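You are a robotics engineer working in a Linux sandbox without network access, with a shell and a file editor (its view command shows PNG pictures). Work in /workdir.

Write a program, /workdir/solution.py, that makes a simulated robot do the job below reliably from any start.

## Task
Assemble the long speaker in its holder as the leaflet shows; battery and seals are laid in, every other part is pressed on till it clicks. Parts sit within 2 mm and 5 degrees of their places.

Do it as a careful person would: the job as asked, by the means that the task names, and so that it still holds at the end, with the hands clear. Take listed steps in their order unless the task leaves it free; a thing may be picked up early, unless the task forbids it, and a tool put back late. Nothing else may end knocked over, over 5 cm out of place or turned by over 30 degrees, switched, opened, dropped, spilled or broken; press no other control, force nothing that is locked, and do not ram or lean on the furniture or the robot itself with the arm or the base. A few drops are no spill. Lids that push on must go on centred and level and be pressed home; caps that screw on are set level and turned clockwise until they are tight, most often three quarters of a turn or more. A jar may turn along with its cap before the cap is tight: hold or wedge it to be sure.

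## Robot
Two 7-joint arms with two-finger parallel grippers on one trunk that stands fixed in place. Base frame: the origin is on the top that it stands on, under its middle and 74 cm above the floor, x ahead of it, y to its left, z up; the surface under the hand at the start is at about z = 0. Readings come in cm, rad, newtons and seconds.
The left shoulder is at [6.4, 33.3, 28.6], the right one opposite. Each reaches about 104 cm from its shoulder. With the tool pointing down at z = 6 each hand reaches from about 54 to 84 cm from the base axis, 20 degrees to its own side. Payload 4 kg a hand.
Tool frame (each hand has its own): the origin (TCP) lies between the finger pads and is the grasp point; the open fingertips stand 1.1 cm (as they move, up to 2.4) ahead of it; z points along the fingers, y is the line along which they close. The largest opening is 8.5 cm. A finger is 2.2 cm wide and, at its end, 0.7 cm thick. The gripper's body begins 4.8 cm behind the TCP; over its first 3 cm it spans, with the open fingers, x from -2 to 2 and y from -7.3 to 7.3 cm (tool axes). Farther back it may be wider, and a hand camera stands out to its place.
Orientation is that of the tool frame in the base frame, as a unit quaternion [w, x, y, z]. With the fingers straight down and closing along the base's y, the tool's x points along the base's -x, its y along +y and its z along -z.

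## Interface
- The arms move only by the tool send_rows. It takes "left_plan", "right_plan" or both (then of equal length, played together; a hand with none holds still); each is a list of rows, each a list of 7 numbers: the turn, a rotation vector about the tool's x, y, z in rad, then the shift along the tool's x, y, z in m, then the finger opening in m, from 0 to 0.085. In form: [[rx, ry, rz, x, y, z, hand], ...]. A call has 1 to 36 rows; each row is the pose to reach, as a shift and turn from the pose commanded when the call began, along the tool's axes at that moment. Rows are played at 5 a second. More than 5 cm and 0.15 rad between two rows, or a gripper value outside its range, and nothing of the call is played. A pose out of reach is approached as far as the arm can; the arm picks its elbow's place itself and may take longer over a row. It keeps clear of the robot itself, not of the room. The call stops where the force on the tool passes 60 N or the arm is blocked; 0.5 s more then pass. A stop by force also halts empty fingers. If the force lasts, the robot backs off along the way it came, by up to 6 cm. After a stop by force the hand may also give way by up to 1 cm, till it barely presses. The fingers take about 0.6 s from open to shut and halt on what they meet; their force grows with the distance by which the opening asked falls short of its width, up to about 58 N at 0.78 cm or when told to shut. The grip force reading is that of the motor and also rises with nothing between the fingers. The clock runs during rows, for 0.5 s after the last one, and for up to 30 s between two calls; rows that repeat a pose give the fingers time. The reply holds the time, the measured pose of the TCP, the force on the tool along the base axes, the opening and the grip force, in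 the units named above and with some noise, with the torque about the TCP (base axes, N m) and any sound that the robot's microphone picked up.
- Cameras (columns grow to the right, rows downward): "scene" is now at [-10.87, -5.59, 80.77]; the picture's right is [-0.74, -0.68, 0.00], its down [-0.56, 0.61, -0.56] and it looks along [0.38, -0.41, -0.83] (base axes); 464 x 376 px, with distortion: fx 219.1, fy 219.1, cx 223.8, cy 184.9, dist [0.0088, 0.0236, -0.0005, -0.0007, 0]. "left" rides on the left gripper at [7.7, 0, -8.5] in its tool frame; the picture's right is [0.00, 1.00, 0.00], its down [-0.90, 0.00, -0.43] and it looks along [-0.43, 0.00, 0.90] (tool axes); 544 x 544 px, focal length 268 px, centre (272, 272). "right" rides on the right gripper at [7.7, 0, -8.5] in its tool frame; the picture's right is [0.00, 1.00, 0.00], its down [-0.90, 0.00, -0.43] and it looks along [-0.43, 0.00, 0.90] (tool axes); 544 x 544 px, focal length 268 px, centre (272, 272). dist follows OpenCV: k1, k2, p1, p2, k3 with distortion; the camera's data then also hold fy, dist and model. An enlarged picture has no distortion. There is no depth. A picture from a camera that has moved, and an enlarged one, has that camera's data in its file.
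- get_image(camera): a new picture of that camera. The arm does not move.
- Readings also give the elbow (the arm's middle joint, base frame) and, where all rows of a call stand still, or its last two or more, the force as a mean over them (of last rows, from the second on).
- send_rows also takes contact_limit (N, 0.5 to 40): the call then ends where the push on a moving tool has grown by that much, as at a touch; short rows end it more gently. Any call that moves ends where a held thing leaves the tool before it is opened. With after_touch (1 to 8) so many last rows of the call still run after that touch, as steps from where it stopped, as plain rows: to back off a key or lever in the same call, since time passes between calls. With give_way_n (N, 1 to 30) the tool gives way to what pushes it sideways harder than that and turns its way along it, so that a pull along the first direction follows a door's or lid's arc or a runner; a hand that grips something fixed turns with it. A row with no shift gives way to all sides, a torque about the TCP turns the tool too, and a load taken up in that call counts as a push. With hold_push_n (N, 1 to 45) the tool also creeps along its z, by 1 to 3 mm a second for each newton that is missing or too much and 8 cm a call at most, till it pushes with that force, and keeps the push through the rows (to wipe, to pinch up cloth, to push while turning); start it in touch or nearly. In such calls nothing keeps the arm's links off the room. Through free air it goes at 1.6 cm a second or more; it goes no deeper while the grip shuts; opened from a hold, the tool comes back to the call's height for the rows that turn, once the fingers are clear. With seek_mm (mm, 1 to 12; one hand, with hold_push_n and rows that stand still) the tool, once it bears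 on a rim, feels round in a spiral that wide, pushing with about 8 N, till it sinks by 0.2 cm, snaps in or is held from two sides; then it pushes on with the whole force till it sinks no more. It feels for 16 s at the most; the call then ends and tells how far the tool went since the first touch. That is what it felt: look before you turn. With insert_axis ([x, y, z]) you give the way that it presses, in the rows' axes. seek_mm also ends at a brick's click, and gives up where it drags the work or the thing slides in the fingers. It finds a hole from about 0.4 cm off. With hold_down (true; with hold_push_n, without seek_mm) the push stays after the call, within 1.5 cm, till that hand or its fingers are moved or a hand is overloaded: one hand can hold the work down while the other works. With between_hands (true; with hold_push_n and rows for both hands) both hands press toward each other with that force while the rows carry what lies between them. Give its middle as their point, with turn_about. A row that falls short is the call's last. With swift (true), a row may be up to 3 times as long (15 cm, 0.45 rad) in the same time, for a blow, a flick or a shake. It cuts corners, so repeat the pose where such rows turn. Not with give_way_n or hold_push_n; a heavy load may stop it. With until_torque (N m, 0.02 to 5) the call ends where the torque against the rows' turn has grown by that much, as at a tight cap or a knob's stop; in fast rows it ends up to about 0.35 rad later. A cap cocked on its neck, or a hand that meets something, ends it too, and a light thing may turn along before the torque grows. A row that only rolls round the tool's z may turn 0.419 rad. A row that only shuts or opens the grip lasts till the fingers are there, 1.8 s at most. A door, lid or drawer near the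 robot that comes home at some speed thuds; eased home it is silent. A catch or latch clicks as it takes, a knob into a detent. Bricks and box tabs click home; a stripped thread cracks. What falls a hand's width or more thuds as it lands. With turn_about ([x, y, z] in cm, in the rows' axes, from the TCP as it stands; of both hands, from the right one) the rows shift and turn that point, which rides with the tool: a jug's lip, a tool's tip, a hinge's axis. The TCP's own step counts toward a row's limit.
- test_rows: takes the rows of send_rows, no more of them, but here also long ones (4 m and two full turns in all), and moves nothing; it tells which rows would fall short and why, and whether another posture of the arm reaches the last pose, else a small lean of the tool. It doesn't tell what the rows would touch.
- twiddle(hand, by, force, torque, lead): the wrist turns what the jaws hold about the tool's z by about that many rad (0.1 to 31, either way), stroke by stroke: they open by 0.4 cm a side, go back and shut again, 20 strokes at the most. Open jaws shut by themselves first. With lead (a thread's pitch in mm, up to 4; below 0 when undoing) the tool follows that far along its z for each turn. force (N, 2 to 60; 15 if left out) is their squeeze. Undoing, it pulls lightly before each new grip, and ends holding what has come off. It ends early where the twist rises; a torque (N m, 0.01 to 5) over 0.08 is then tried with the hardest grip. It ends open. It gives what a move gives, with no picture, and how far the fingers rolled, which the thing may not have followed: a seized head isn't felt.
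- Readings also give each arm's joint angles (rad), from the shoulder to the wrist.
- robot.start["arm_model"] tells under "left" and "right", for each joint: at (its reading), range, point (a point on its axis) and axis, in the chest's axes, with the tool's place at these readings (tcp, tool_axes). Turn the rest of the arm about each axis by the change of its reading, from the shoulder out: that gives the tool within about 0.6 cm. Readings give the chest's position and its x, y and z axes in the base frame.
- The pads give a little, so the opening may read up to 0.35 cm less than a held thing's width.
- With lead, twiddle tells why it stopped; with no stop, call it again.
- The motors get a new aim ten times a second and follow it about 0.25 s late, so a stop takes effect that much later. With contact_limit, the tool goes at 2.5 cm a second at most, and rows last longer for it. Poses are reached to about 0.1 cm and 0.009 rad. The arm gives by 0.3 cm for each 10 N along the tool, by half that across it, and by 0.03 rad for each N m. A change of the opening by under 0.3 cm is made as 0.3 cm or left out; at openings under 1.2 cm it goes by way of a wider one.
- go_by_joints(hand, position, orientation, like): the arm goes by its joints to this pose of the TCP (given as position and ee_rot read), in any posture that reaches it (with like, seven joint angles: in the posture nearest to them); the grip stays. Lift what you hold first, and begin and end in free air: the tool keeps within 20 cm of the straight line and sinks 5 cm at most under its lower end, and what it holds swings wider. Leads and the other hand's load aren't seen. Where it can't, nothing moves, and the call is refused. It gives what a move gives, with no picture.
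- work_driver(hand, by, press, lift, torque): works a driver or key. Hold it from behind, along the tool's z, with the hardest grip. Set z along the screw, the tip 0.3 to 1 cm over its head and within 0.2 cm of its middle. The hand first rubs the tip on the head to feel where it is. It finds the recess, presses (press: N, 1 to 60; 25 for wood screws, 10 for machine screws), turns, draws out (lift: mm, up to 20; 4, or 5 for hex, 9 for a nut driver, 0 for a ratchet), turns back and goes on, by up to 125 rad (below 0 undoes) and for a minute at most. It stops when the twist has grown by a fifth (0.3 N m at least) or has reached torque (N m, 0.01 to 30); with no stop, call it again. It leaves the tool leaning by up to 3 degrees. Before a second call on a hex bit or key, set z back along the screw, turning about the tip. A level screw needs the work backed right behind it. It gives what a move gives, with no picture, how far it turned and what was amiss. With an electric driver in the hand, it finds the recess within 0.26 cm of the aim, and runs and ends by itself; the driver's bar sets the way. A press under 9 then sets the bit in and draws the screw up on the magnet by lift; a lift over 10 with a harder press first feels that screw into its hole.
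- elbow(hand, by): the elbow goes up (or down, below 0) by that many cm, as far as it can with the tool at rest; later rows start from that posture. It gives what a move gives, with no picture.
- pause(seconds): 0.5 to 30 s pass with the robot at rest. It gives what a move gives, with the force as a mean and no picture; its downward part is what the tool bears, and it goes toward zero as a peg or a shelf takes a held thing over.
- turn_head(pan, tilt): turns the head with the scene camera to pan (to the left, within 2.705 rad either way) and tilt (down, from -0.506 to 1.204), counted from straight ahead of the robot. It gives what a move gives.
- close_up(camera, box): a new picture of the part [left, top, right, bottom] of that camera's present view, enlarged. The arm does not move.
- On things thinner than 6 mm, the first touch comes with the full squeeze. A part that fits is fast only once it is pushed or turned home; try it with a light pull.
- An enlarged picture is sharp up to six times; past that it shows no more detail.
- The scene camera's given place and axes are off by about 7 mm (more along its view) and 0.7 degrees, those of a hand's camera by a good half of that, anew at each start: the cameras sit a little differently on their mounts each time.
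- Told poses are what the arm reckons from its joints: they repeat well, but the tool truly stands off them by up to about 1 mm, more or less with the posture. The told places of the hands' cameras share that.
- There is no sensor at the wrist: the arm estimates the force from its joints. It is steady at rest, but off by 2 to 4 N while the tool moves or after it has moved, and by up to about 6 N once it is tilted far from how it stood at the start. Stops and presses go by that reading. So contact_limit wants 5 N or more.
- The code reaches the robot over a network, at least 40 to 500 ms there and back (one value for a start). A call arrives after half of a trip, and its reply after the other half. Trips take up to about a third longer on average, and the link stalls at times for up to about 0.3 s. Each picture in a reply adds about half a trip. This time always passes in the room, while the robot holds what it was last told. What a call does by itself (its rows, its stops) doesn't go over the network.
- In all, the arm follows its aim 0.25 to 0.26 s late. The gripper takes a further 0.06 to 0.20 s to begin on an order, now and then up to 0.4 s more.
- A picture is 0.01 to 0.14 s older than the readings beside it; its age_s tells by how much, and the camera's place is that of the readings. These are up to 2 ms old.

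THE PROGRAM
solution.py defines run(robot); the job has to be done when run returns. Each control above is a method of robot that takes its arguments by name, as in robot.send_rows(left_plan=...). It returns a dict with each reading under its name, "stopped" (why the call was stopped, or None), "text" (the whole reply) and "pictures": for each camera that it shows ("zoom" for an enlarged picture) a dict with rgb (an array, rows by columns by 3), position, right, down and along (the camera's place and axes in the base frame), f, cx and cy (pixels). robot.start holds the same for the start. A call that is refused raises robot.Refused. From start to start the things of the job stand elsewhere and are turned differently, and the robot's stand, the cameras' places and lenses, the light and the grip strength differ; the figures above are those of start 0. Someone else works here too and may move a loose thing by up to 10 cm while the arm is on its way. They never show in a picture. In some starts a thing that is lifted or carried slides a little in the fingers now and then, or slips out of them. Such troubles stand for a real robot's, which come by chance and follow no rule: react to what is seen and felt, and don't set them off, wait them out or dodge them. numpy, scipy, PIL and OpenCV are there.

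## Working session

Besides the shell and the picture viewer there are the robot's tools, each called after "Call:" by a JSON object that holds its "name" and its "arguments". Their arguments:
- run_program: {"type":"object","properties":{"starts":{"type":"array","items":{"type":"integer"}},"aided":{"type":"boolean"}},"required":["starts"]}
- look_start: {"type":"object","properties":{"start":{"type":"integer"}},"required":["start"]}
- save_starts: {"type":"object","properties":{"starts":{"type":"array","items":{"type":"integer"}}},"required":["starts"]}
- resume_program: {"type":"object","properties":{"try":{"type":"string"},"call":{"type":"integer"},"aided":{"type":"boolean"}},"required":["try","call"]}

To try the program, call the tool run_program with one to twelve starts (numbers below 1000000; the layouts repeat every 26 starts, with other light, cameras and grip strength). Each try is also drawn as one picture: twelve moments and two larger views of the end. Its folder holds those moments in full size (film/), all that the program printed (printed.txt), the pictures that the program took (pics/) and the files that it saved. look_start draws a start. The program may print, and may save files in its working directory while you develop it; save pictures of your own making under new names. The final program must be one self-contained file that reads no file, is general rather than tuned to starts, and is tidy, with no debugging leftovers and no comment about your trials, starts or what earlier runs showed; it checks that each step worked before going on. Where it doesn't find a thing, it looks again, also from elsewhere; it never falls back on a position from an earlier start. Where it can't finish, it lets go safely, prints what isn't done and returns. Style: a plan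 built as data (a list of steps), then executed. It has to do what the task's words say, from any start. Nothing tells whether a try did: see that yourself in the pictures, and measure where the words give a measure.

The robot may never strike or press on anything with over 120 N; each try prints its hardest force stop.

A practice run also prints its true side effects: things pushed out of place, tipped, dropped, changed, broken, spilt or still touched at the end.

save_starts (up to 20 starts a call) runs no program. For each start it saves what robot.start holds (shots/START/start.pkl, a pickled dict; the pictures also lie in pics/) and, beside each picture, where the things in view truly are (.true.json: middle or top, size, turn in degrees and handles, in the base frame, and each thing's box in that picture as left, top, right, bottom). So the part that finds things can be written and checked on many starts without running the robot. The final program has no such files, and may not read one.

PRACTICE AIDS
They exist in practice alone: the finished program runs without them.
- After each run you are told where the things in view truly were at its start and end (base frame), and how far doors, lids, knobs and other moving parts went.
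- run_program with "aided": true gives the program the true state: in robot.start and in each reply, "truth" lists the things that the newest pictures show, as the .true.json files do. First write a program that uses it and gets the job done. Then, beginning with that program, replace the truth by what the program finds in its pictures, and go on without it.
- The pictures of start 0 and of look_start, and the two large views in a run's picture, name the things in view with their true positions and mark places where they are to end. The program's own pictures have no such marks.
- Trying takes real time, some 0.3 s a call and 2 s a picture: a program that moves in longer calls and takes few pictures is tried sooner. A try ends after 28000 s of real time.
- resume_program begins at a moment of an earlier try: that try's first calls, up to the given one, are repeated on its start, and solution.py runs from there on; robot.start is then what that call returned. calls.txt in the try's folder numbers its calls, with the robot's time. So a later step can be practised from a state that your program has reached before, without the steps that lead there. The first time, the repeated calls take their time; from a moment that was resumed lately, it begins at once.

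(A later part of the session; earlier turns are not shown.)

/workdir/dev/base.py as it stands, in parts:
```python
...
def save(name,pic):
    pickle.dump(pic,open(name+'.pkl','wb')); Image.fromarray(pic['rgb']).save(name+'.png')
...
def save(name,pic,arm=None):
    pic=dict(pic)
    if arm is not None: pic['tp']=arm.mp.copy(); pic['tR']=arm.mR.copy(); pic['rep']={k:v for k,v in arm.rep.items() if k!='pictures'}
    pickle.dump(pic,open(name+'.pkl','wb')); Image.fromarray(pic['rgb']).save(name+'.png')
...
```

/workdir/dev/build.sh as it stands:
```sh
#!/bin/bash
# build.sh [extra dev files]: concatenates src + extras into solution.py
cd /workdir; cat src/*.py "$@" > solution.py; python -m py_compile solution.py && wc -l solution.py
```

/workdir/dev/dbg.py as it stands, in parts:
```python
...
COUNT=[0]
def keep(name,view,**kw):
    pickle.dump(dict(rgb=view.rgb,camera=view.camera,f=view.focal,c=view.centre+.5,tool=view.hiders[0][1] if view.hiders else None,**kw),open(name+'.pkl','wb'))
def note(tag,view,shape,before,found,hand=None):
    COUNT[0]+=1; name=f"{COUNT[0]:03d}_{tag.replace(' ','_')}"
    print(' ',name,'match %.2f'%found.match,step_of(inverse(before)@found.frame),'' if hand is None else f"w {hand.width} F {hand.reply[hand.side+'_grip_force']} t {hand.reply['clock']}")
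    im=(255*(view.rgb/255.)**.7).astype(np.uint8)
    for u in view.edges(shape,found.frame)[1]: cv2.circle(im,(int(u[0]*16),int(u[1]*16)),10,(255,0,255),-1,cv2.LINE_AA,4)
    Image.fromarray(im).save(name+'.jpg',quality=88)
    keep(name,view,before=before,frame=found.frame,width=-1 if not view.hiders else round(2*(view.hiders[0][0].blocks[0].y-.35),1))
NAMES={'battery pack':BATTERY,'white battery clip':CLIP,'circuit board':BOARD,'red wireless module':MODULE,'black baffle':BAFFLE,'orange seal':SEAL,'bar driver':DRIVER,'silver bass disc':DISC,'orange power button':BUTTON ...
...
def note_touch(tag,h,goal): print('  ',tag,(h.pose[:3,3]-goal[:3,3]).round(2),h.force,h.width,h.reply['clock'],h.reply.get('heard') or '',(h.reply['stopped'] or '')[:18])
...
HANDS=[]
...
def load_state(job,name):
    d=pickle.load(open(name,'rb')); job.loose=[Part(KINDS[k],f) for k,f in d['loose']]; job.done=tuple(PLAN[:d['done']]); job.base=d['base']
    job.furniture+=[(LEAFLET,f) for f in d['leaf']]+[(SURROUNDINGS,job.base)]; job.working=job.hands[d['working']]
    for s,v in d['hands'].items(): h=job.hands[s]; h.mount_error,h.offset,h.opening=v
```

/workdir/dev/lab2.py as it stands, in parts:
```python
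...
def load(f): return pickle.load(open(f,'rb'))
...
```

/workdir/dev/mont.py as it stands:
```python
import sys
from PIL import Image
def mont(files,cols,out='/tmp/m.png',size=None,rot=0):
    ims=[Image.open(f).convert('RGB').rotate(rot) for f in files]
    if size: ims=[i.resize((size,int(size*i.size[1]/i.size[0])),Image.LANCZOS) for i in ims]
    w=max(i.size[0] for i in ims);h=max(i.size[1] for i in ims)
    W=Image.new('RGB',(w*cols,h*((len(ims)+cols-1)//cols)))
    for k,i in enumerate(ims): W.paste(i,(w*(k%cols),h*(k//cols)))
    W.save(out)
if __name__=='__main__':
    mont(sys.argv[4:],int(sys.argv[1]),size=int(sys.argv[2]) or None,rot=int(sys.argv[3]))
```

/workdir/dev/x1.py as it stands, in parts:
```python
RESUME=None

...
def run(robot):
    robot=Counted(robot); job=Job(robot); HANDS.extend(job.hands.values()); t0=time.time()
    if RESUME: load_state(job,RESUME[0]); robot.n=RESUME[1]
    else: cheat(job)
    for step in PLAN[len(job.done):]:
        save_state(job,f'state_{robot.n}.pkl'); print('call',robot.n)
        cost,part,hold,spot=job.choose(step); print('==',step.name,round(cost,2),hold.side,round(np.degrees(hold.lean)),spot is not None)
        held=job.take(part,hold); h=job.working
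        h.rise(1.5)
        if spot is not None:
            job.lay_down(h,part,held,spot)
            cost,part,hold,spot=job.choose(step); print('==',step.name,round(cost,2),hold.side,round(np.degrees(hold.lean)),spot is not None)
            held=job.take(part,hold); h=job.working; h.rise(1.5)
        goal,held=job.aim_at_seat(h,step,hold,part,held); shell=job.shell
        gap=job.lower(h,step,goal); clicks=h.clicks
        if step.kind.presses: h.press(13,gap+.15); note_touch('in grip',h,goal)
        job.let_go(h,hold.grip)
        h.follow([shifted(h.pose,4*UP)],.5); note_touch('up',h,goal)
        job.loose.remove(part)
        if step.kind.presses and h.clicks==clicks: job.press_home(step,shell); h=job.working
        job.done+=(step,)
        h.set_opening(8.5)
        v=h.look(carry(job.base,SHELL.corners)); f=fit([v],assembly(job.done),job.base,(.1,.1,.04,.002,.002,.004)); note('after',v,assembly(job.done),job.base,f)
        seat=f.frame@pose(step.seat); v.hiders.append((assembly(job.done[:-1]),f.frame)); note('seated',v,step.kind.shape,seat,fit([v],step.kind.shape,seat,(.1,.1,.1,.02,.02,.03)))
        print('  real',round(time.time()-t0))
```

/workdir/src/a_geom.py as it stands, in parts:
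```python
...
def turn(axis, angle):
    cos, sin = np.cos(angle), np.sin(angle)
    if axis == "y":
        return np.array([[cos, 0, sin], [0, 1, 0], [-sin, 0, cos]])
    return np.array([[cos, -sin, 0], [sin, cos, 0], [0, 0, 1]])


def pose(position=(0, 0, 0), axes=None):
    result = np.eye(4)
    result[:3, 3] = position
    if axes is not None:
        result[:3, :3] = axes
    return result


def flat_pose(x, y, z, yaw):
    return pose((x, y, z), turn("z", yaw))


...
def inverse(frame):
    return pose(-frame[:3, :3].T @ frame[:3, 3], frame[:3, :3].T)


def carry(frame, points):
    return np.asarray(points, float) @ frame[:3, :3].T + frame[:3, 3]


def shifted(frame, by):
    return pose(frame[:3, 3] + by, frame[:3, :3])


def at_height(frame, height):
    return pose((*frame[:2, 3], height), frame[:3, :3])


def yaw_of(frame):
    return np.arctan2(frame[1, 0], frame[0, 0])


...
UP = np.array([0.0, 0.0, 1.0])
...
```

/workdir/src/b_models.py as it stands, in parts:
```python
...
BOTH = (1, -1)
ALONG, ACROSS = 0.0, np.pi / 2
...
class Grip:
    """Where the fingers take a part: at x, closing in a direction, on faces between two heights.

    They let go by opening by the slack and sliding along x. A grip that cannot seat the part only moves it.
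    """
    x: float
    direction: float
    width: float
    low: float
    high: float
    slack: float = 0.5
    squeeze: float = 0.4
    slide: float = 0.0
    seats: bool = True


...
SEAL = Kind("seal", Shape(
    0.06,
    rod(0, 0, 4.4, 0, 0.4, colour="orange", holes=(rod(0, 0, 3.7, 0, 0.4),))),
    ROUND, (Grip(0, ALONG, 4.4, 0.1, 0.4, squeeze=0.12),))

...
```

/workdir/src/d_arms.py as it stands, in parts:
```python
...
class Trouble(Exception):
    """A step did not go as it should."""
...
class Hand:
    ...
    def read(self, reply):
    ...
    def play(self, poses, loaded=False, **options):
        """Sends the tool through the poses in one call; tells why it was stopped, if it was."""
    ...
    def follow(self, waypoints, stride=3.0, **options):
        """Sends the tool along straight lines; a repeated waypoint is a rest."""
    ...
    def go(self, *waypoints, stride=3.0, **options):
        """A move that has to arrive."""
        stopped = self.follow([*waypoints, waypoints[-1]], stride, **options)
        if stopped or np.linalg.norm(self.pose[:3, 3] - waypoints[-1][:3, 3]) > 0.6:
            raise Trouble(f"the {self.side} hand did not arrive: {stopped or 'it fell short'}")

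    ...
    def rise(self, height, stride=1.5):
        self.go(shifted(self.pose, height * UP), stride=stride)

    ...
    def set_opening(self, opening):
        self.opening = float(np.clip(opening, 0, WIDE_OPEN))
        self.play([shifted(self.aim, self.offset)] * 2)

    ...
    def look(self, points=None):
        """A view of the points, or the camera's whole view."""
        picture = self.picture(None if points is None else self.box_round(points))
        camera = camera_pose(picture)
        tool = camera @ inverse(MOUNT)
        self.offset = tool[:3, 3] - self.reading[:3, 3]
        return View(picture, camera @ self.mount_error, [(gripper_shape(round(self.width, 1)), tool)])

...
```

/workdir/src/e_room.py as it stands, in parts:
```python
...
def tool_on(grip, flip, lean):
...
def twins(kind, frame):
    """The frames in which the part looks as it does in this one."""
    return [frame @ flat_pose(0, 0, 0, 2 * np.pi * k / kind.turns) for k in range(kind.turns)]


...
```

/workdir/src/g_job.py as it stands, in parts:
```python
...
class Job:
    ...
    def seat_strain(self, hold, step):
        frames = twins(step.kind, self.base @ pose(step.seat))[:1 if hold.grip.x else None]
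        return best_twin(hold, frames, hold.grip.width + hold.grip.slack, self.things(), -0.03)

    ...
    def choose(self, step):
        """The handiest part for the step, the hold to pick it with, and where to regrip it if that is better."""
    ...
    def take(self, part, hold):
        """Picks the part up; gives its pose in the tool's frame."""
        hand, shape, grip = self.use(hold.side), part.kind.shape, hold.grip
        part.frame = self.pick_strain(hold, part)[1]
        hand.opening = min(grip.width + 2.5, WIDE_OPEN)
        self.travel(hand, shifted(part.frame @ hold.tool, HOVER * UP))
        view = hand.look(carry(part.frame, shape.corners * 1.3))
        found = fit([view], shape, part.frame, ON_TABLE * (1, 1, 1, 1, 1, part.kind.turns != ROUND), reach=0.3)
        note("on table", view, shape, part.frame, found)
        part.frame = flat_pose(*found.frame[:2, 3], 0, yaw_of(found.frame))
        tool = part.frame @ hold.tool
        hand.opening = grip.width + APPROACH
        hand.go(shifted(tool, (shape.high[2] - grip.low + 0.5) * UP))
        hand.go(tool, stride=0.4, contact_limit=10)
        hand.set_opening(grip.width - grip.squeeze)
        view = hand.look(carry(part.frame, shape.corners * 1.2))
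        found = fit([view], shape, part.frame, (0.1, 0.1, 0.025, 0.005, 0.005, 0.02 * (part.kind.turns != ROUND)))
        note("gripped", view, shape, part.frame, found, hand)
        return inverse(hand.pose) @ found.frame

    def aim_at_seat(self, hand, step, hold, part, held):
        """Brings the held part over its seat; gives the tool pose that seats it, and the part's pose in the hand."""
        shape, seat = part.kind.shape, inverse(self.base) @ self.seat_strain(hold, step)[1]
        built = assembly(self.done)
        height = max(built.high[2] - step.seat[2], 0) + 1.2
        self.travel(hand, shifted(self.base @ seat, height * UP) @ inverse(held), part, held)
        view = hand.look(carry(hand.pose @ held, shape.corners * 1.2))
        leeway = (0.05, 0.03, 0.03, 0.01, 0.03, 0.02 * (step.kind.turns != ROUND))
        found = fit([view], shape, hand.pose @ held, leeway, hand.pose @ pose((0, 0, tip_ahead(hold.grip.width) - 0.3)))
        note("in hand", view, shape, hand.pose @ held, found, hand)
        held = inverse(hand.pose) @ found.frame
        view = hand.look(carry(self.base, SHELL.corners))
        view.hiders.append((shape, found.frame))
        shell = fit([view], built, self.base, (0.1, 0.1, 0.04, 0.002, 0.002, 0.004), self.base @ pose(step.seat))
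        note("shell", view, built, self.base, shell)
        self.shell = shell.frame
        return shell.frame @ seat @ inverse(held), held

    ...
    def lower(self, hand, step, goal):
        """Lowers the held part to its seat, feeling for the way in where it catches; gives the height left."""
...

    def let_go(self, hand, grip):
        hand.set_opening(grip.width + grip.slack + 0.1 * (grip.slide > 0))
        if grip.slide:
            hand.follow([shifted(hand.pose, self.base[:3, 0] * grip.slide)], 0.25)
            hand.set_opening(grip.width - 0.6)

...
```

```bash
cd /workdir; grep -v "^     p" runs/025_start9/printed.txt | cut -c1-135 | head -150
```

```text
13 parts 2
call 12
== battery 1.58 right -5 False
  001_on_table match 0.66 [-0.085  0.124  0.05   0.     0.004 -0.002] 
  002_gripped match 0.68 [0.02  0.031 0.025 0.001 0.005 0.   ] w 2.2 F 24.1 t 35.0
  003_in_hand match 0.76 [-0.02   0.008  0.028  0.003  0.    -0.001] w 2.2 F 23.7 t 40.1
  004_shell match 0.50 [ 0.023  0.077 -0.051 -0.     0.001 -0.002] 
   touch [0.07 0.03 0.08] [-0.8  1.3  1. ] 2.2 47.4  stopped in row 17 
   up [-0.01 -1.95  4.16] [ 0.3  0.1 -0.6] 1.58 54.8  
  005_after match 0.68 [-0.125  0.058 -0.033  0.001  0.001 -0.001] 
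  006_seated match 0.74 [ 0.097  0.04   0.206  0.01  -0.004 -0.001] 
  real 48
call 32
== battery clip 7.26 left 0 True
  007_on_table match 0.65 [ 0.094 -0.03   0.006  0.    -0.003 -0.009] 
  008_gripped match 0.49 [-0.024 -0.045  0.02   0.    -0.004 -0.005] w 2.88 F 24.7 t 100.2
== battery clip 1.88 right 0 False
  009_on_table match 0.72 [-0.049 -0.081 -0.002 -0.     0.     0.011] 
  010_gripped match 0.75 [-0.02  -0.    -0.009  0.011  0.001 -0.003] w 1.4 F 23.0 t 140.1
  011_in_hand match 0.75 [-0.003  0.025  0.022  0.015  0.001  0.002] w 1.4 F 22.5 t 146.4
  012_shell match 0.78 [-0.04  -0.069 -0.061 -0.001  0.001 -0.001] 
   touch [ 0.07 -0.02  0.17] [-0.1 -0.5  0.9] 1.4 153.3  stopped in row 16 
   in grip [0.06 0.01 0.17] [-0.1 -0.9  0.6] 1.4 155.3  
   up [-0.02  0.04  4.26] [ 0.  -0.9 -0.8] 1.91 158.7  
   tips [ 0.02 -0.07  0.15] [ 0.3 -0.5  1. ] 0.0 170.6  stopped in row 11 
   pressed [ 0.03 -0.02  0.03] [ 0.5 -0.8  0.9] 0.0 174.7  
  013_after match 0.69 [-0.163  0.052 -0.049  0.     0.    -0.001] 
  014_seated match 0.80 [-0.006 -0.009  0.053 -0.     0.018  0.004] 
  real 162
call 85
== board 9.54 right 20 False
  015_on_table match 0.68 [-0.056  0.044 -0.02   0.001  0.    -0.002] 
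  016_gripped match 0.68 [ 0.005  0.107 -0.025  0.002  0.001 -0.001] w 1.58 F 24.7 t 199.5
  017_in_hand match 0.70 [ 0.011 -0.01  -0.019 -0.004 -0.001  0.001] w 1.58 F 24.1 t 213.9
  018_shell match 0.73 [-0.024  0.05  -0.122  0.    -0.003 -0.002] 
   touch [0.01 0.06 0.15] [-1.9 -0.1  1.7] 1.58 221.0  stopped in row 17 
   in grip [ 0.03 -0.01  0.21] [-2.1  0.2  1. ] 1.58 225.1  
   up [0.04 0.03 4.21] [-0.9  0.4  0.7] 2.02 228.7  
   tips [ 0.04 -0.02  0.27] [-0.1 -0.1  0.6] 0.0 243.4  stopped in row 9 (
   pressed [-0.    0.06  0.17] [-0.7 -0.1  0.9] 0.0 247.5  
  019_after match 0.71 [-0.095 -0.004 -0.049 -0.    -0.    -0.   ] 
  020_seated match 0.60 [-0.005 -0.018  0.01  -0.01   0.    -0.001] 
  real 228
call 120
== module 0.69 right 0 False
  021_on_table match 0.63 [-0.104 -0.068  0.005  0.     0.001 -0.001] 
  022_gripped match 0.68 [-0.009 -0.023 -0.027 -0.001  0.003  0.   ] w 1.4 F 23.1 t 261.0
  023_in_hand match 0.69 [ 0.018  0.001 -0.048 -0.002 -0.027  0.003] w 1.4 F 22.7 t 269.0
  024_shell match 0.49 [-0.056  0.062 -0.001  0.     0.002 -0.002] 
   touch [0.01 0.03 0.1 ] [-0.3  0.1  1.5] 1.4 276.5  stopped in row 17 
   in grip [0.02 0.03 0.1 ] [ 0.  -0.3  1. ] 1.4 278.5  
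   up [-0.01  0.04  4.15] [-0.2 -0.4 -0.8] 1.91 281.9  
   tips [ 0.03 -0.02  0.11] [-0.2  0.2  0.2] 0.0 294.0  stopped in row 10 
   pressed [ 0.05  0.01 -0.02] [-0.3  0.2  1. ] 0.0 297.0  
  025_after match 0.71 [-0.08  -0.045 -0.042 -0.    -0.    -0.001] 
  026_seated match 0.67 [-0.006 -0.005  0.055 -0.022  0.001  0.   ] 
  real 277
call 151
== baffle 0.0 right 0 False
  027_on_table match 0.11 [-0.066  0.005  0.003 -0.     0.     0.005] 
  028_gripped match 0.11 [-0.012 -0.028  0.003 -0.     0.001 -0.001] w 5.33 F 2.9 t 316.2
  029_in_hand match 0.14 [ 0.026  0.001 -0.002 -0.    -0.003  0.006] w 5.26 F 0.1 t 321.4
  030_shell match 0.53 [-0.125  0.077  0.014  0.     0.    -0.002] 
   touch [-0.03  0.01 -0.29] [-0.4 -1.   1.2] 5.26 328.1  
   in grip [-0.05  0.03 -0.25] [-0.4 -0.9  1.1] 5.26 329.1  
   up [-0.08  0.03  3.81] [-0.4 -0.1  0. ] 6.44 332.5  
   tips [-0.06  0.01 -0.35] [-0.2 -0.2  1.2] 3.85 339.8  
   pressed [-0.01  0.03 -0.96] [-0.1  0.   0.5] 3.82 347.9  stopped in row 2 (
  031_after match 0.16 [ 0.025 -0.016  0.004 -0.     0.     0.001] 
  032_seated match 0.15 [ 0.012 -0.011 -0.028 -0.001  0.    -0.   ] 
  real 319
call 182
== first seal 0.58 right 0 False
  033_on_table match 0.80 [ 0.072  0.063  0.042 -0.002 -0.001  0.   ] 
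  034_gripped match 0.77 [-0.01  -0.003 -0.015 -0.005 -0.001 -0.   ] w 4.36 F 0.3 t 371.3
  035_in_hand match 0.12 [-0.004 -0.013  0.001  0.021  0.002  0.   ] w 4.32 F 0.0 t 378.9
  036_shell match 0.25 [-0.011  0.043 -0.     0.    -0.    -0.   ] 
   touch [ 0.05 -0.06  0.17] [ 0.  -2.6  1.4] 4.32 385.6  stopped in row 17 
   up [-0.01 -0.03  4.12] [-1.2  0.2 -1.3] 4.93 389.3  
  037_after match 0.32 [ 0.019  0.136 -0.023 -0.    -0.    -0.002] 
  038_seated match 0.23 [-0.006 -0.005 -0.043  0.006 -0.001  0.   ] 
  real 353
call 202
== second seal 3.29 right -10 False
  039_on_table match 0.78 [-0.148 -0.147 -0.01  -0.001  0.001  0.   ] 
  040_gripped match 0.72 [-0.047 -0.013 -0.042 -0.003  0.002 -0.   ] w 4.36 F 0.5 t 404.4
  041_in_hand match 0.10 [ 0.002  0.016 -0.003  0.005  0.     0.   ] w 4.32 F 0.0 t 410.8
  042_shell match 0.20 [-0.011 -0.069  0.018 -0.     0.     0.001] 
   touch [-0.08 -0.    0.69] [-0.9  0.1  2.4] 4.32 416.7  stopped in row 14 
   hop [0.01 0.  ] [ 0.08 -0.07  0.62] [-2.3  0.7  5.3] 4.32 418.6  
   hop [0.01 0.  ] [ 0.04 -0.    0.6 ] [-1.8  0.6  5.3] 4.32 420.4  
   hop [-0.01  0.07] [-0.01  0.03  0.62] [-1.3  0.3  5.7] 4.32 422.2  
   hop [-0.01 -0.07] [ 0.06 -0.04  0.59] [-1.3  0.3  5.8] 4.32 424.0  
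   hop [-0.02 -0.07] [-0.13 -0.06  0.64] [-2.1  1.3  6.8] 4.32 425.8  
   hop [-0.02 -0.07] [-0.01 -0.07  0.64] [-1.6  0.7  6.2] 4.36 427.6  
   hop [0.06 0.07] [0.06 0.06 0.61] [-1.9  0.3  5.1] 4.32 429.4  
   hop [-0.02  0.1 ] [0.01 0.12 0.63] [-0.5  0.6  5.9] 4.32 431.3  
   hop [-0.08  0.07] [-0.08  0.05  0.63] [-0.2 -0.9  7.7] 4.36 433.1  
   hop [0.13 0.01] [0.13 0.03 0.58] [-1.4 -1.   5.6] 4.32 434.9  
   hop [-0.06  0.12] [-0.07  0.11  0.65] [-1.7 -0.2  6. ] 4.36 436.8  
   hop [ 0.   -0.14] [ 0.   -0.14  0.63] [-0.2 -1.3  4.7] 4.32 438.6  
   hop [-0.07 -0.08] [-0.07 -0.09  0.65] [-2.  -0.4  5.6] 4.32 440.4  
   hop [-0.15  0.02] [-0.13  0.02  0.68] [-1.   0.   4.5] 4.32 442.3  
   hop [0.08 0.13] [0.05 0.16 0.61] [-1.4  1.1  5.6] 4.32 444.1  
   hop [ 0.15 -0.05] [ 0.15 -0.09  0.62] [-0.7 -0.3  3. ] 4.32 445.9  
   hop [ 0.07 -0.14] [ 0.06 -0.17  0.62] [-0.9  0.7  4.7] 4.32 447.7  
   hop [0.13 0.1 ] [0.11 0.17 0.6 ] [-0.6 -0.1  3.9] 4.32 449.5  
   hop [0.13 0.09] [0.12 0.13 0.59] [-1.3  0.5  4.5] 4.32 451.4  
   hop [-0.15  0.09] [-0.12  0.03  0.67] [-0.2 -0.1  5.8] 4.32 453.2  
   hop [-0.07 -0.16] [-0.13 -0.12  0.65] [-1.5  0.7  7.1] 4.32 455.0  
   hop [-0.14  0.1 ] [-0.08  0.17  0.66] [-0.2  1.   4.9] 4.36 456.8  
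   hop [-0.14  0.1 ] [-0.13  0.06  0.66] [-1.6  0.2  6.8] 4.36 458.6  
   hop [ 0.15 -0.03] [ 0.11 -0.07  0.59] [-1.7 -0.4  4.4] 4.32 460.6  
   hop [-0.06 -0.16] [-0.06 -0.17  0.67] [-0.7 -0.1  4.8] 4.32 462.4  
   hop [-0.02 -0.02] [-0.01  0.03  0.65] [-1.2 -0.3  4.6] 4.32 464.4  
   hop [ 0.19 -0.02] [0.2  0.04 0.44] [-1.7 -0.3  0.7] 4.32 466.2  
   touch [ 0.19 -0.   -0.21] [-1.4  0.3  1.8] 4.32 467.8  
   up [0.15 0.02 3.82] [-1.7  0.7  1. ] 4.93 471.4  
  043_after match 0.25 [-0.012 -0.041  0.002  0.    -0.    -0.001] 
  044_seated match 0.27 [ 0.001 -0.003 -0.021  0.003 -0.001 -0.003] 
  real 430
call 249
== first driver 0.28 right 0 False
  045_on_table match 0.59 [-0.064 -0.222 -0.064  0.002  0.     0.   ] 
  046_gripped match 0.56 [-0.027  0.062 -0.047  0.005  0.001 -0.   ] w 4.39 F 19.6 t 492.5
  047_in_hand match 0.60 [-0.017  0.001 -0.024  0.004  0.005 -0.   ] w 4.39 F 19.4 t 501.8
  048_shell match 0.25 [-0.002  0.071 -0.013 -0.     0.     0.001] 
   touch [-0.02 -0.09  0.2 ] [1.1 0.8 2.2] 4.39 508.9  stopped in row 17 
   in grip [ 0.09 -0.06  0.19] [ 1. -2.  0.] 4.39 511.9  
   up [0.07 0.01 4.27] [-0.8 -1.3  0.2] 4.9 515.5  
   tips [ 0.02 -0.    0.38] [-0.5  0.4  1.2] 3.17 530.8  stopped in row 9 (
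   pressed [ 0.11 -0.03 -0.14] [1.3 0.1 1.4] 3.24 539.6  stopped in row 2 (
  049_after match 0.20 [ 0.002 -0.004  0.003 -0.    -0.    -0.002] 
  050_seated match 0.20 [ 0.012  0.003  0.005 -0.003  0.001 -0.003] 
  real 508
call 285
== second driver 0.28 right 0 False
  051_on_table match 0.58 [-0.122 -0.123 -0.055  0.002 -0.     0.   ] 
  052_gripped match 0.51 [-0.025  0.062 -0.055  0.005 -0.     0.   ] w 4.39 F 19.8 t 560.1
  053_in_hand match 0.63 [-0.008  0.    -0.028  0.006  0.003 -0.   ] w 4.39 F 19.7 t 566.9
  054_shell match 0.36 [-0.028  0.051 -0.011 -0.     0.     0.   ] 
   touch [0.08 0.03 0.18] [-1.1  0.4  1.6] 4.39 574.0  stopped in row 17 
   in grip [-0.06  0.01  0.23] [-1.3  0.1  0.2] 4.39 577.1  
   up [-0.07  0.06  4.28] [-0.9 -0.2 -0.8] 4.9 580.7  
   tips [ 0.09 -0.04  0.37] [ 0.8 -1.6  1.8] 3.17 592.1  stopped in row 9 (
   pressed [ 0.15 -0.09  0.2 ] [ 2.8 -2.3  3.2] 3.2 598.2  
  055_after match 0.22 [-0.02   0.033 -0.008  0.    -0.    -0.002] 
  056_seated match 0.21 [-0.017  0.019 -0.05   0.005 -0.005 -0.   ] 
  real 571
call 318
```

```bash
cd /workdir
python - <<'EOF'
s=open('src/g_job.py').read()
s=s.replace('''        note("on table", view, shape, part.frame, found)
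''','''        note("on table", view, shape, part.frame, found)
        if found.match < 0.35:
            raise Trouble("it is not where it was")
''')
s=s.replace('''        held = inverse(hand.pose) @ found.frame
        view = hand.look(carry(self.base''','''        if found.match < 0.3:
            raise Trouble("it is not in the hand")
        held = inverse(hand.pose) @ found.frame
        view = hand.look(carry(self.base''')
open('src/g_job.py','w').write(s)
s=open('src/b_models.py').read()
s=s.replace("squeeze=0.12","squeeze=0.35")
open('src/b_models.py','w').write(s)
s=open('dev/x1.py').read()
s=s.replace("RESUME=None","RESUME=('/workdir/runs/025_start9/state_151.pkl',151)")
s=s.replace('''        held=job.take(part,hold); h=job.working
        h.rise(1.5)
''','''        try: held=job.take(part,hold)
        except Trouble as e:
            print(e); h=job.working; h.rise(15)
            T=[t for t in robot.get_image(camera=h.side)['truth'] if NAMES.get(t['name']) is part.kind]
            t=min(T,key=lambda t:np.linalg.norm(part.frame[:2,3]-t['centre'][:2])); part.frame=flat_pose(*t['centre'][:2],0,np.radians(t['yaw']))
            cost,part,hold,spot=job.choose(step); held=job.take(part,hold)
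        h=job.working; h.rise(1.5)
''')
open('dev/x1.py','w').write(s)
EOF
ls runs/025_start9/state*; dev/build.sh dev/dbg.py dev/x1.py
```

```text
runs/025_start9/state_12.pkl
runs/025_start9/state_120.pkl
runs/025_start9/state_151.pkl
runs/025_start9/state_182.pkl
runs/025_start9/state_202.pkl
runs/025_start9/state_249.pkl
runs/025_start9/state_285.pkl
runs/025_start9/state_318.pkl
runs/025_start9/state_32.pkl
runs/025_start9/state_378.pkl
runs/025_start9/state_85.pkl
1180 solution.py
```

Call:
{"name": "resume_program", "arguments": {"try": "025_start9", "call": 151, "aided": true}}

```text
start 9: the program ran to its end; ended at 382 s after 46 calls; force stops 0; side effects: none; picture: runs/026_start9/film.png
truly, at the start (base frame, cm): battery pack middle [26.8, -32.6, 0.8], turned -43.0 degrees; orange seal middle [37.0, -78.1, 0.2], turned -42.0 degrees; orange seal middle [12.5, -53.9, 0.2], turned -170.0 degrees; white battery clip middle [19.9, -30.4, 0.7], turned 134.0 degrees; circuit board middle [15.9, -45.7, 2.2], turned 175.0 degrees; red wireless module middle [49.6, -54.0, 0.5], turned 14.0 degrees; black baffle middle [41.6, -32.4, 0.9], turned -103.0 degrees; bar driver middle [38.4, -66.8, 1.3], turned 64.0 degrees; bar driver middle [22.7, -68.1, 1.3], turned -176.0 degrees; silver bass disc middle [9.8, -67.4, 0.8], turned 119.0 degrees; ribbed volume knob middle [39.2, -91.4, 0.8], turned 32.0 degrees; orange power button middle [40.5, -85.9, 0.6], turned 20.0 degrees; long grille middle [47.3, -66.6, 0.8], turned 103.0 degrees; header card middle [36.5, -18.8, 7.4], turned -180.0 degrees; short divider middle [43.6, -9.2, 2.1], turned -180.0 degrees; price card middle [30.0, -12.4, 2.4], turned -180.0 degrees
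truly, at the end (base frame, cm): battery pack middle [29.0, -45.0, 2.0], turned -90.0 degrees; white battery clip middle [29.0, -46.4, 2.6], turned 90.0 degrees; circuit board middle [29.0, -54.8, 4.0], turned -90.0 degrees; red wireless module middle [29.0, -52.1, 2.5], turned -90.0 degrees; black baffle middle [29.0, -50.0, 5.1], turned -90.0 degrees; silver bass disc middle [9.8, -67.4, 0.8], turned 119.0 degrees; long grey shell middle [29.0, -50.0, 2.8], turned -90.0 degrees; header card middle [36.5, -18.8, 7.4], turned -180.0 degrees; long divider middle [36.5, -15.6, 2.1], turned -180.0 degrees; price card middle [30.0, -12.4, 2.4], turned -180.0 degrees; leaflet middle [62.9, -50.0, 13.3], turned -90.0 degrees; short divider middle [29.4, -9.2, 2.1], turned -180.0 degrees; short divider middle [43.6, -9.2, 2.1], turned -180.0 degrees
call 151
== baffle 0.0 right 0 False
  001_on_table match 0.12 [-0.123 -0.039  0.005 -0.     0.     0.009] 
it is not where it was
  002_on_table match 0.61 [-0.239  0.075  0.036  0.     0.002 -0.001] 
  003_gripped match 0.62 [ 0.049  0.02   0.04  -0.     0.001  0.001] w 5.62 F 25.6 t 323.0
  004_in_hand match 0.66 [-0.006 -0.004  0.001 -0.001  0.002 -0.001] w 5.62 F 25.0 t 327.8
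  005_shell match 0.61 [-0.135  0.077  0.005  0.     0.    -0.001] 
   touch [0.06 0.02 0.17] [-0.2  0.3  1.7] 5.62 334.6  stopped in row 17 
     p [ 0.02 -0.02 -0.01] [-0.9  0.7  8.9]  
     p [ 0.03 -0.05 -0.03] [-1.4  0.5 16.9]  
   in grip [0.02 0.06 0.22] [-0.1  0.4  0.2] 5.62 337.7  
   up [0.02 0.04 4.27] [-0.4  0.5  0.1] 6.44 341.3  
   tips [ 0.   -0.03  0.22] [-0.8  0.8  1.5] 3.85 348.4  stopped in row 10 
     p [ 0.04 -0.02 -0.02] [-1.3  0.8 11.1]  
     p [ 0.09  0.01 -0.1 ] [-2.8  1.8 23. ] snap 
   pressed [0.05 0.02 0.17] [-0.2 -0.2  0. ] 3.82 352.0  stopped in row 2 (
  006_after match 0.44 [-0.055  0.089  0.013 -0.     0.001  0.001] 
  007_seated match 0.67 [-0.127  0.003  0.046  0.003  0.003  0.   ] 
  real 59
call 185
== first seal 0.58 right 0 False
  008_on_table match 0.80 [ 0.077  0.081  0.053 -0.002 -0.001  0.   ] 
  009_gripped match 0.39 [-0.001 -0.013 -0.008 -0.     0.    -0.   ] w 4.07 F 0.8 t 374.2
  010_in_hand match 0.14 [-0.005 -0.013  0.001 -0.007  0.    -0.   ] w 4.03 F 0.0 t 381.9
Traceback (most recent call last):
  File "solution.py", line 1111, in run
    try: f(robot)
         ~^^^^^^^
  File "solution.py", line 1169, in run
    goal,held=job.aim_at_seat(h,step,hold,part,held); shell=job.shell
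              ~~~~~~~~~~~~~~~^^^^^^^^^^^^^^^^^^^^^^^
  File "solution.py", line 1029, in aim_at_seat
    raise Trouble("it is not in the hand")
<run_path>.Trouble: it is not in the hand

left [13.233 59.004 38.573] aim [13.28 58.93 38.53] [ 1.248 -0.105  0.044  1.705  0.009  1.546 -0.01 ] [0.9 0.2 0.3] 3.92 1.47 times; it has an f, cx and cy of its own
right [ 29.04  -43.395   9.768] aim [ 28.979 -43.443   9.717] [-0.251  0.272 -0.206  2.429  0.115  0.436 -0.552] [-0.9  0.8  0.3] 4.03
```

```bash
cd /workdir; python dev/mont.py 3 500 0 runs/026_start9/{004_in_hand,005_shell,006_after,008_on_table,009_gripped,010_in_hand}.jpg; tail -14 runs/026_start9/calls.txt
```

```text
184 355.0 s send_rows
185 355.1 s close_up
186 360.4 s send_rows
187 369.1 s go_by_joints
188 370.3 s send_rows
189 370.4 s close_up
190 371.8 s send_rows
191 373.0 s send_rows
192 374.2 s send_rows
193 374.3 s close_up
194 375.6 s send_rows
195 381.1 s send_rows
196 381.9 s send_rows
197 382.0 s close_up
```

View /tmp/m.png

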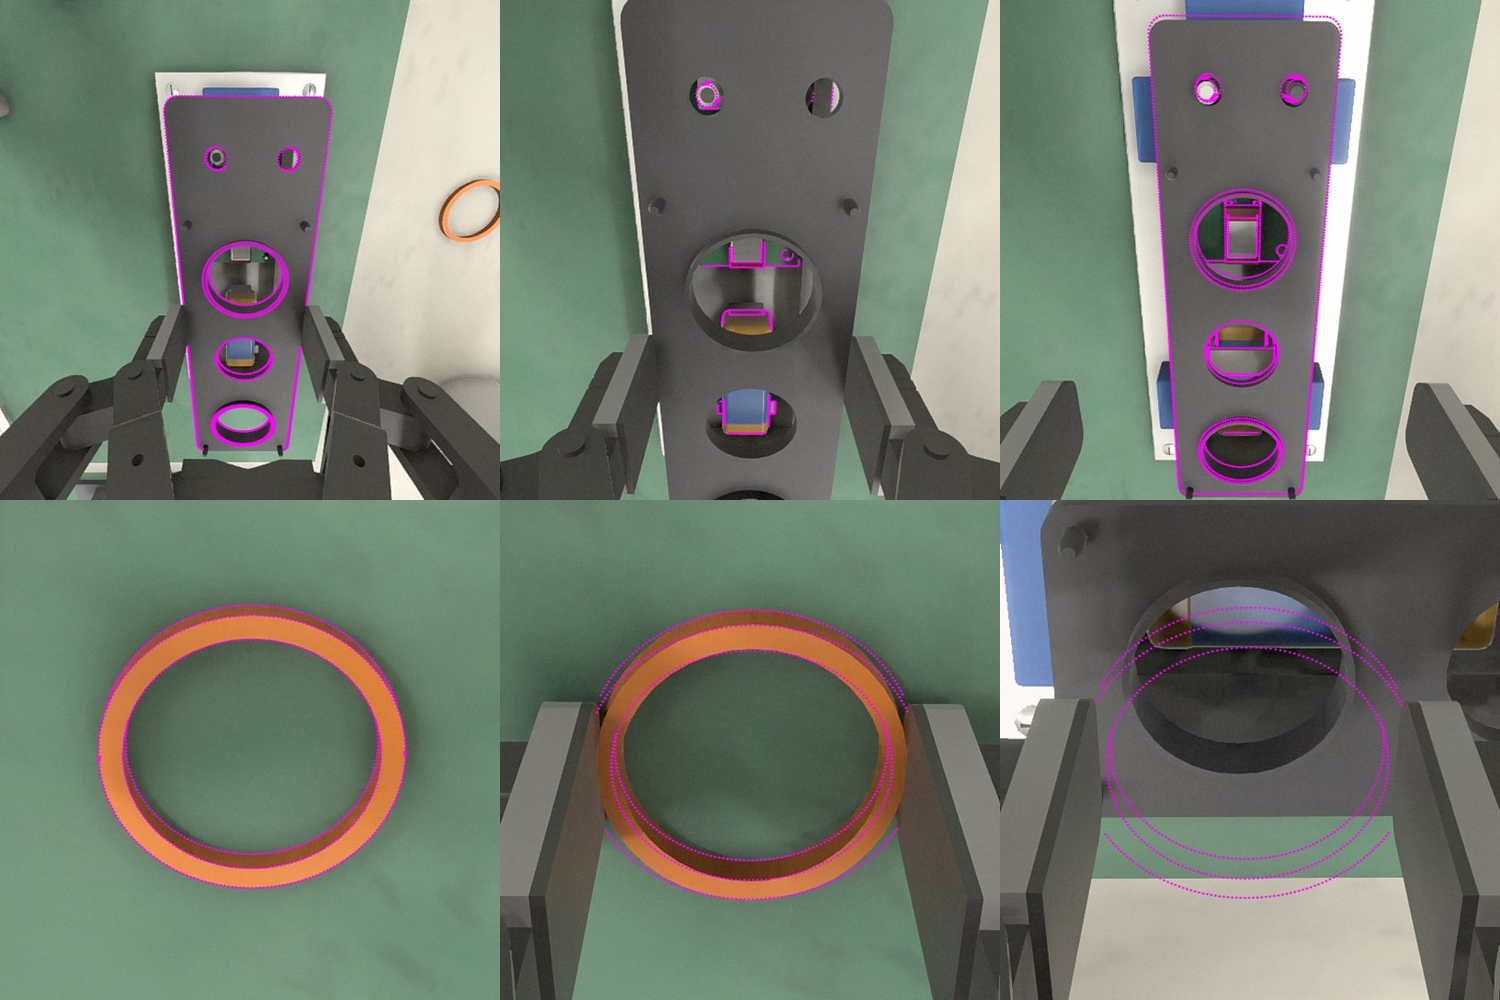

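```bash
cd /workdir; cat > dev/x3.py <<'EOF'

@guarded
def run(robot):
    job=Job(robot); HANDS.extend(job.hands.values()); load_state(job,'/workdir/runs/026_start9/state_185.pkl'); h=job.hands['right']; h.opening=5.1
    fr=pickle.load(open('/workdir/runs/026_start9/008_on_table.pkl','rb'))['frame']; fr=flat_pose(*fr[:2,3],0,yaw_of(fr)); sh=SEAL.shape
    def st(tag):
        v=h.look(carry(h.pose,sh.corners*1.5+(0,0,1.7))); Image.fromarray(v.rgb).save(tag+'.png'); keep(tag,v,width=h.width)
        print(tag,h.pose[:3,3],h.force,h.width,h.squeeze,[t['centre'] for t in h.robot.get_image(camera='scene')['truth'] if t['name']=='orange seal'] if 0 else '',(h.reply['stopped'] or '')[:200])
    tool=fr@tool_on(SEAL.grips[0],False,0.)
    for k,sq in enumerate((.35,.7,1.2)):
        h.go(tool,stride=.4); h.set_opening(4.4-sq); print(h.width,h.squeeze)
        h.follow([shifted(tool,1.5*UP)]*2,.3); st(f'a{k}')
        h.follow([tool]*2,.3); h.set_opening(5.2)
    h.rise(2); h.set_opening(1.6)
    tool=fr@tool_on(Grip(2.025,ALONG,0.35,0.12,0.4),False,0.)
    h.go(shifted(tool,1.5*UP)); h.go(tool,stride=.4); h.set_opening(0); st('b0')
    h.follow([shifted(tool,1.5*UP)]*2,.3); st('b1')
    h.follow([shifted(tool,5*UP)]*2,1); st('b2')
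EOF
dev/build.sh dev/dbg.py dev/x3.py
```

```text
1150 solution.py
```

Call:
{"name": "resume_program", "arguments": {"try": "026_start9", "call": 191}}

```text
start 9: the program ran to its end; ended at 409 s after 28 calls; force stops 0; side effects: bar seal0 is still touched; picture: runs/027_start9/film.png
truly, at the start (base frame, cm): battery pack middle [26.8, -32.6, 0.8], turned -43.0 degrees; orange seal middle [37.0, -78.1, 0.2], turned -42.0 degrees; orange seal middle [12.5, -53.9, 0.2], turned -170.0 degrees; white battery clip middle [19.9, -30.4, 0.7], turned 134.0 degrees; circuit board middle [15.9, -45.7, 2.2], turned 175.0 degrees; red wireless module middle [49.6, -54.0, 0.5], turned 14.0 degrees; black baffle middle [41.6, -32.4, 0.9], turned -103.0 degrees; bar driver middle [38.4, -66.8, 1.3], turned 64.0 degrees; bar driver middle [22.7, -68.1, 1.3], turned -176.0 degrees; silver bass disc middle [9.8, -67.4, 0.8], turned 119.0 degrees; ribbed volume knob middle [39.2, -91.4, 0.8], turned 32.0 degrees; orange power button middle [40.5, -85.9, 0.6], turned 20.0 degrees; long grille middle [47.3, -66.6, 0.8], turned 103.0 degrees; header card middle [36.5, -18.8, 7.4], turned -180.0 degrees; short divider middle [43.6, -9.2, 2.1], turned -180.0 degrees; price card middle [30.0, -12.4, 2.4], turned -180.0 degrees
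truly, at the end (base frame, cm): orange seal middle [37.1, -78.2, 5.4], turned -44.0 degrees; circuit board middle [29.0, -54.8, 4.0], turned -90.0 degrees; black baffle middle [29.0, -50.0, 5.1], turned -90.0 degrees; bar driver middle [38.4, -66.8, 1.3], turned 64.0 degrees; bar driver middle [22.7, -68.1, 1.3], turned -176.0 degrees; silver bass disc middle [9.8, -67.4, 0.8], turned 119.0 degrees; ribbed volume knob middle [39.2, -91.4, 0.8], turned 32.0 degrees; orange power button middle [40.5, -85.9, 0.6], turned 20.0 degrees; long grille middle [47.3, -66.6, 0.8], turned 103.0 degrees; long grey shell middle [29.0, -50.0, 2.8], turned -90.0 degrees; leaflet middle [62.9, -50.0, 13.3], turned -90.0 degrees; torn driver middle [18.0, 78.0, 1.3], turned -90.0 degrees
4.07 1.2
a0 [ 37.099 -78.119   3.76 ] [ 0.  -0.1 -0.5] 4.03 0.0  
3.82 1.4
a1 [ 37.155 -78.13    3.695] [-0.2 -0.1 -0.2] 3.71 0.0  
3.31 7.0
a2 [ 37.051 -78.043   3.577] [-0.5  0.3 -1.7] 3.17 0.1  
b0 [ 38.566 -79.507   2.443] [-0.8 -0.1  0.4] 0.61 50.3  
b1 [ 38.608 -79.406   4.035] [-0.2 -0.2 -0.5] 0.61 50.2  
b2 [ 38.592 -79.442   7.556] [-1.5 -1.   0.1] 0.61 50.3
```

```bash
cd /workdir; python dev/mont.py 3 500 0 runs/027_start9/{a0,a1,a2,b0,b1,b2}.png
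```

```text
(no output)
```

View /tmp/m.png

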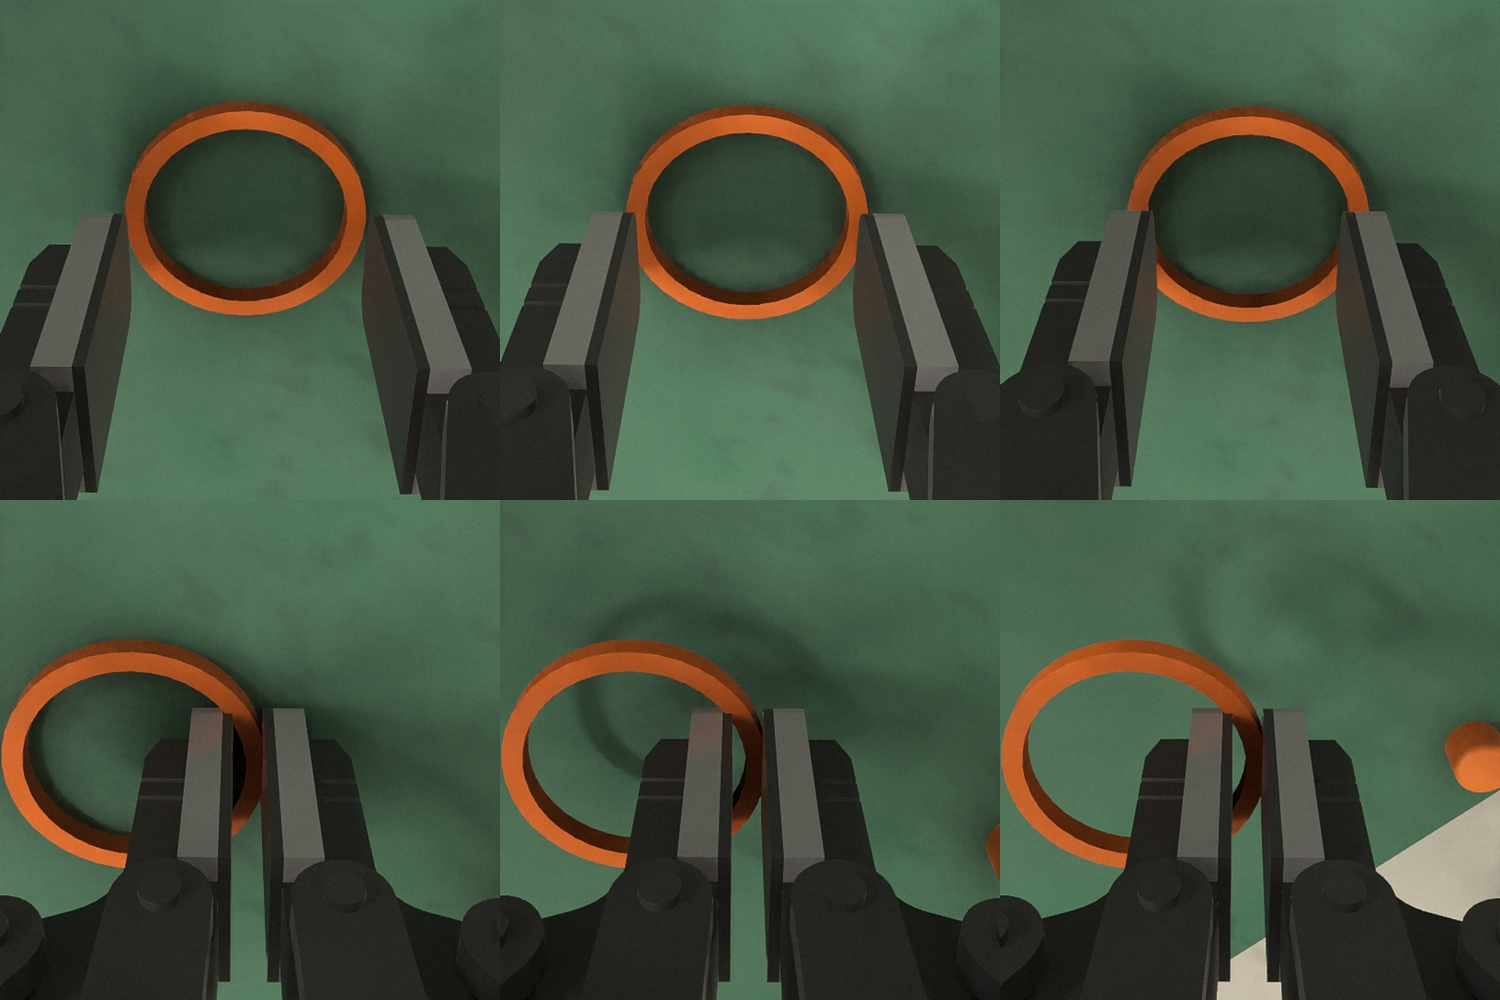

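```bash
cd /workdir
python - <<'EOF'
s=open('src/b_models.py').read()
s=s.replace("(Grip(0, ALONG, 4.4, 0.1, 0.4, squeeze=0.35),))","(Grip(1.88, ALONG, 0.65, 0.16, 0.4, slack=0.7, squeeze=0.65, drop=0.2),))")
s=s.replace("    slide: float = 0.0\n","    slide: float = 0.0\n    drop: float = 0.0\n")
open('src/b_models.py','w').write(s)
s=open('src/g_job.py').read()
s=s.replace("frames = twins(step.kind, self.base @ pose(step.seat))[:1 if hold.grip.x else None]","frames = twins(step.kind, self.base @ pose(step.seat + hold.grip.drop * UP))[:1 if hold.grip.slide else None]")
s=s.replace('''    def let_go(''','''    def ring_on(self, hand, goal):
        """Lowers a ring till a finger meets the collar, and circles so that it slips over it."""
        hand.go(at_height(goal, hand.pose[2, 3]), stride=1)
        hand.go(shifted(goal, 0.4 * UP), stride=0.4)
        hand.go(shifted(goal, 0.4 * UP))
        note_touch("over", hand, goal); snap(hand,'over')
        hand.follow([shifted(goal, -0.2 * UP)], 0.1, contact_limit=5)
        note_touch("touch", hand, goal); snap(hand,'touch')
        centre = at_height(goal, hand.pose[2, 3] + 0.03)
        circling = [shifted(centre, turn("z", 0.7 * k) @ (0.03 + 0.006 * k, 0, 0)) for k in range(20)]
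        hand.play([*circling, centre, centre])
        note_touch("circled", hand, goal); snap(hand,'circled')

    def let_go(''')
open('src/g_job.py','w').write(s)
open('dev/dbg.py','a').write('''
def snap(h,tag,r=4.):
    COUNT[0]+=1; v=h.look(carry(h.pose,[(a*r,b*r,2) for a in BOTH for b in BOTH])); Image.fromarray(v.rgb).save(f"{COUNT[0]:03d}_{tag}.jpg",quality=90); keep(f"{COUNT[0]:03d}_{tag}",v,width=h.width)
''')
s=open('dev/x1.py').read()
s=s.replace("RESUME=('/workdir/runs/025_start9/state_151.pkl',151)","RESUME=('/workdir/runs/026_start9/state_185.pkl',185)")
s=s.replace("gap=job.lower(h,step,goal); clicks=h.clicks","clicks=h.clicks\n        if hold.grip.drop: job.ring_on(h,goal)\n        else: gap=job.lower(h,step,goal)")
open('dev/x1.py','w').write(s)
EOF
sed -i 's/(h.reply\[.stopped.\] or ..)\[:18\])/(h.reply["stopped"] or "")[15:75].replace("(right hand): the force on the tool changed by as much as was","")[:50])/' dev/dbg.py; grep -n "def note_touch" dev/dbg.py; dev/build.sh dev/dbg.py dev/x1.py
```

```text
19:def note_touch(tag,h,goal): print('  ',tag,(h.pose[:3,3]-goal[:3,3]).round(2),h.force,h.width,h.reply['clock'],h.reply.get('heard') or '',(h.reply["stopped"] or "")[15:75].replace("(right hand): the force on the tool changed by as much as was","")[:50])
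1199 solution.py
```

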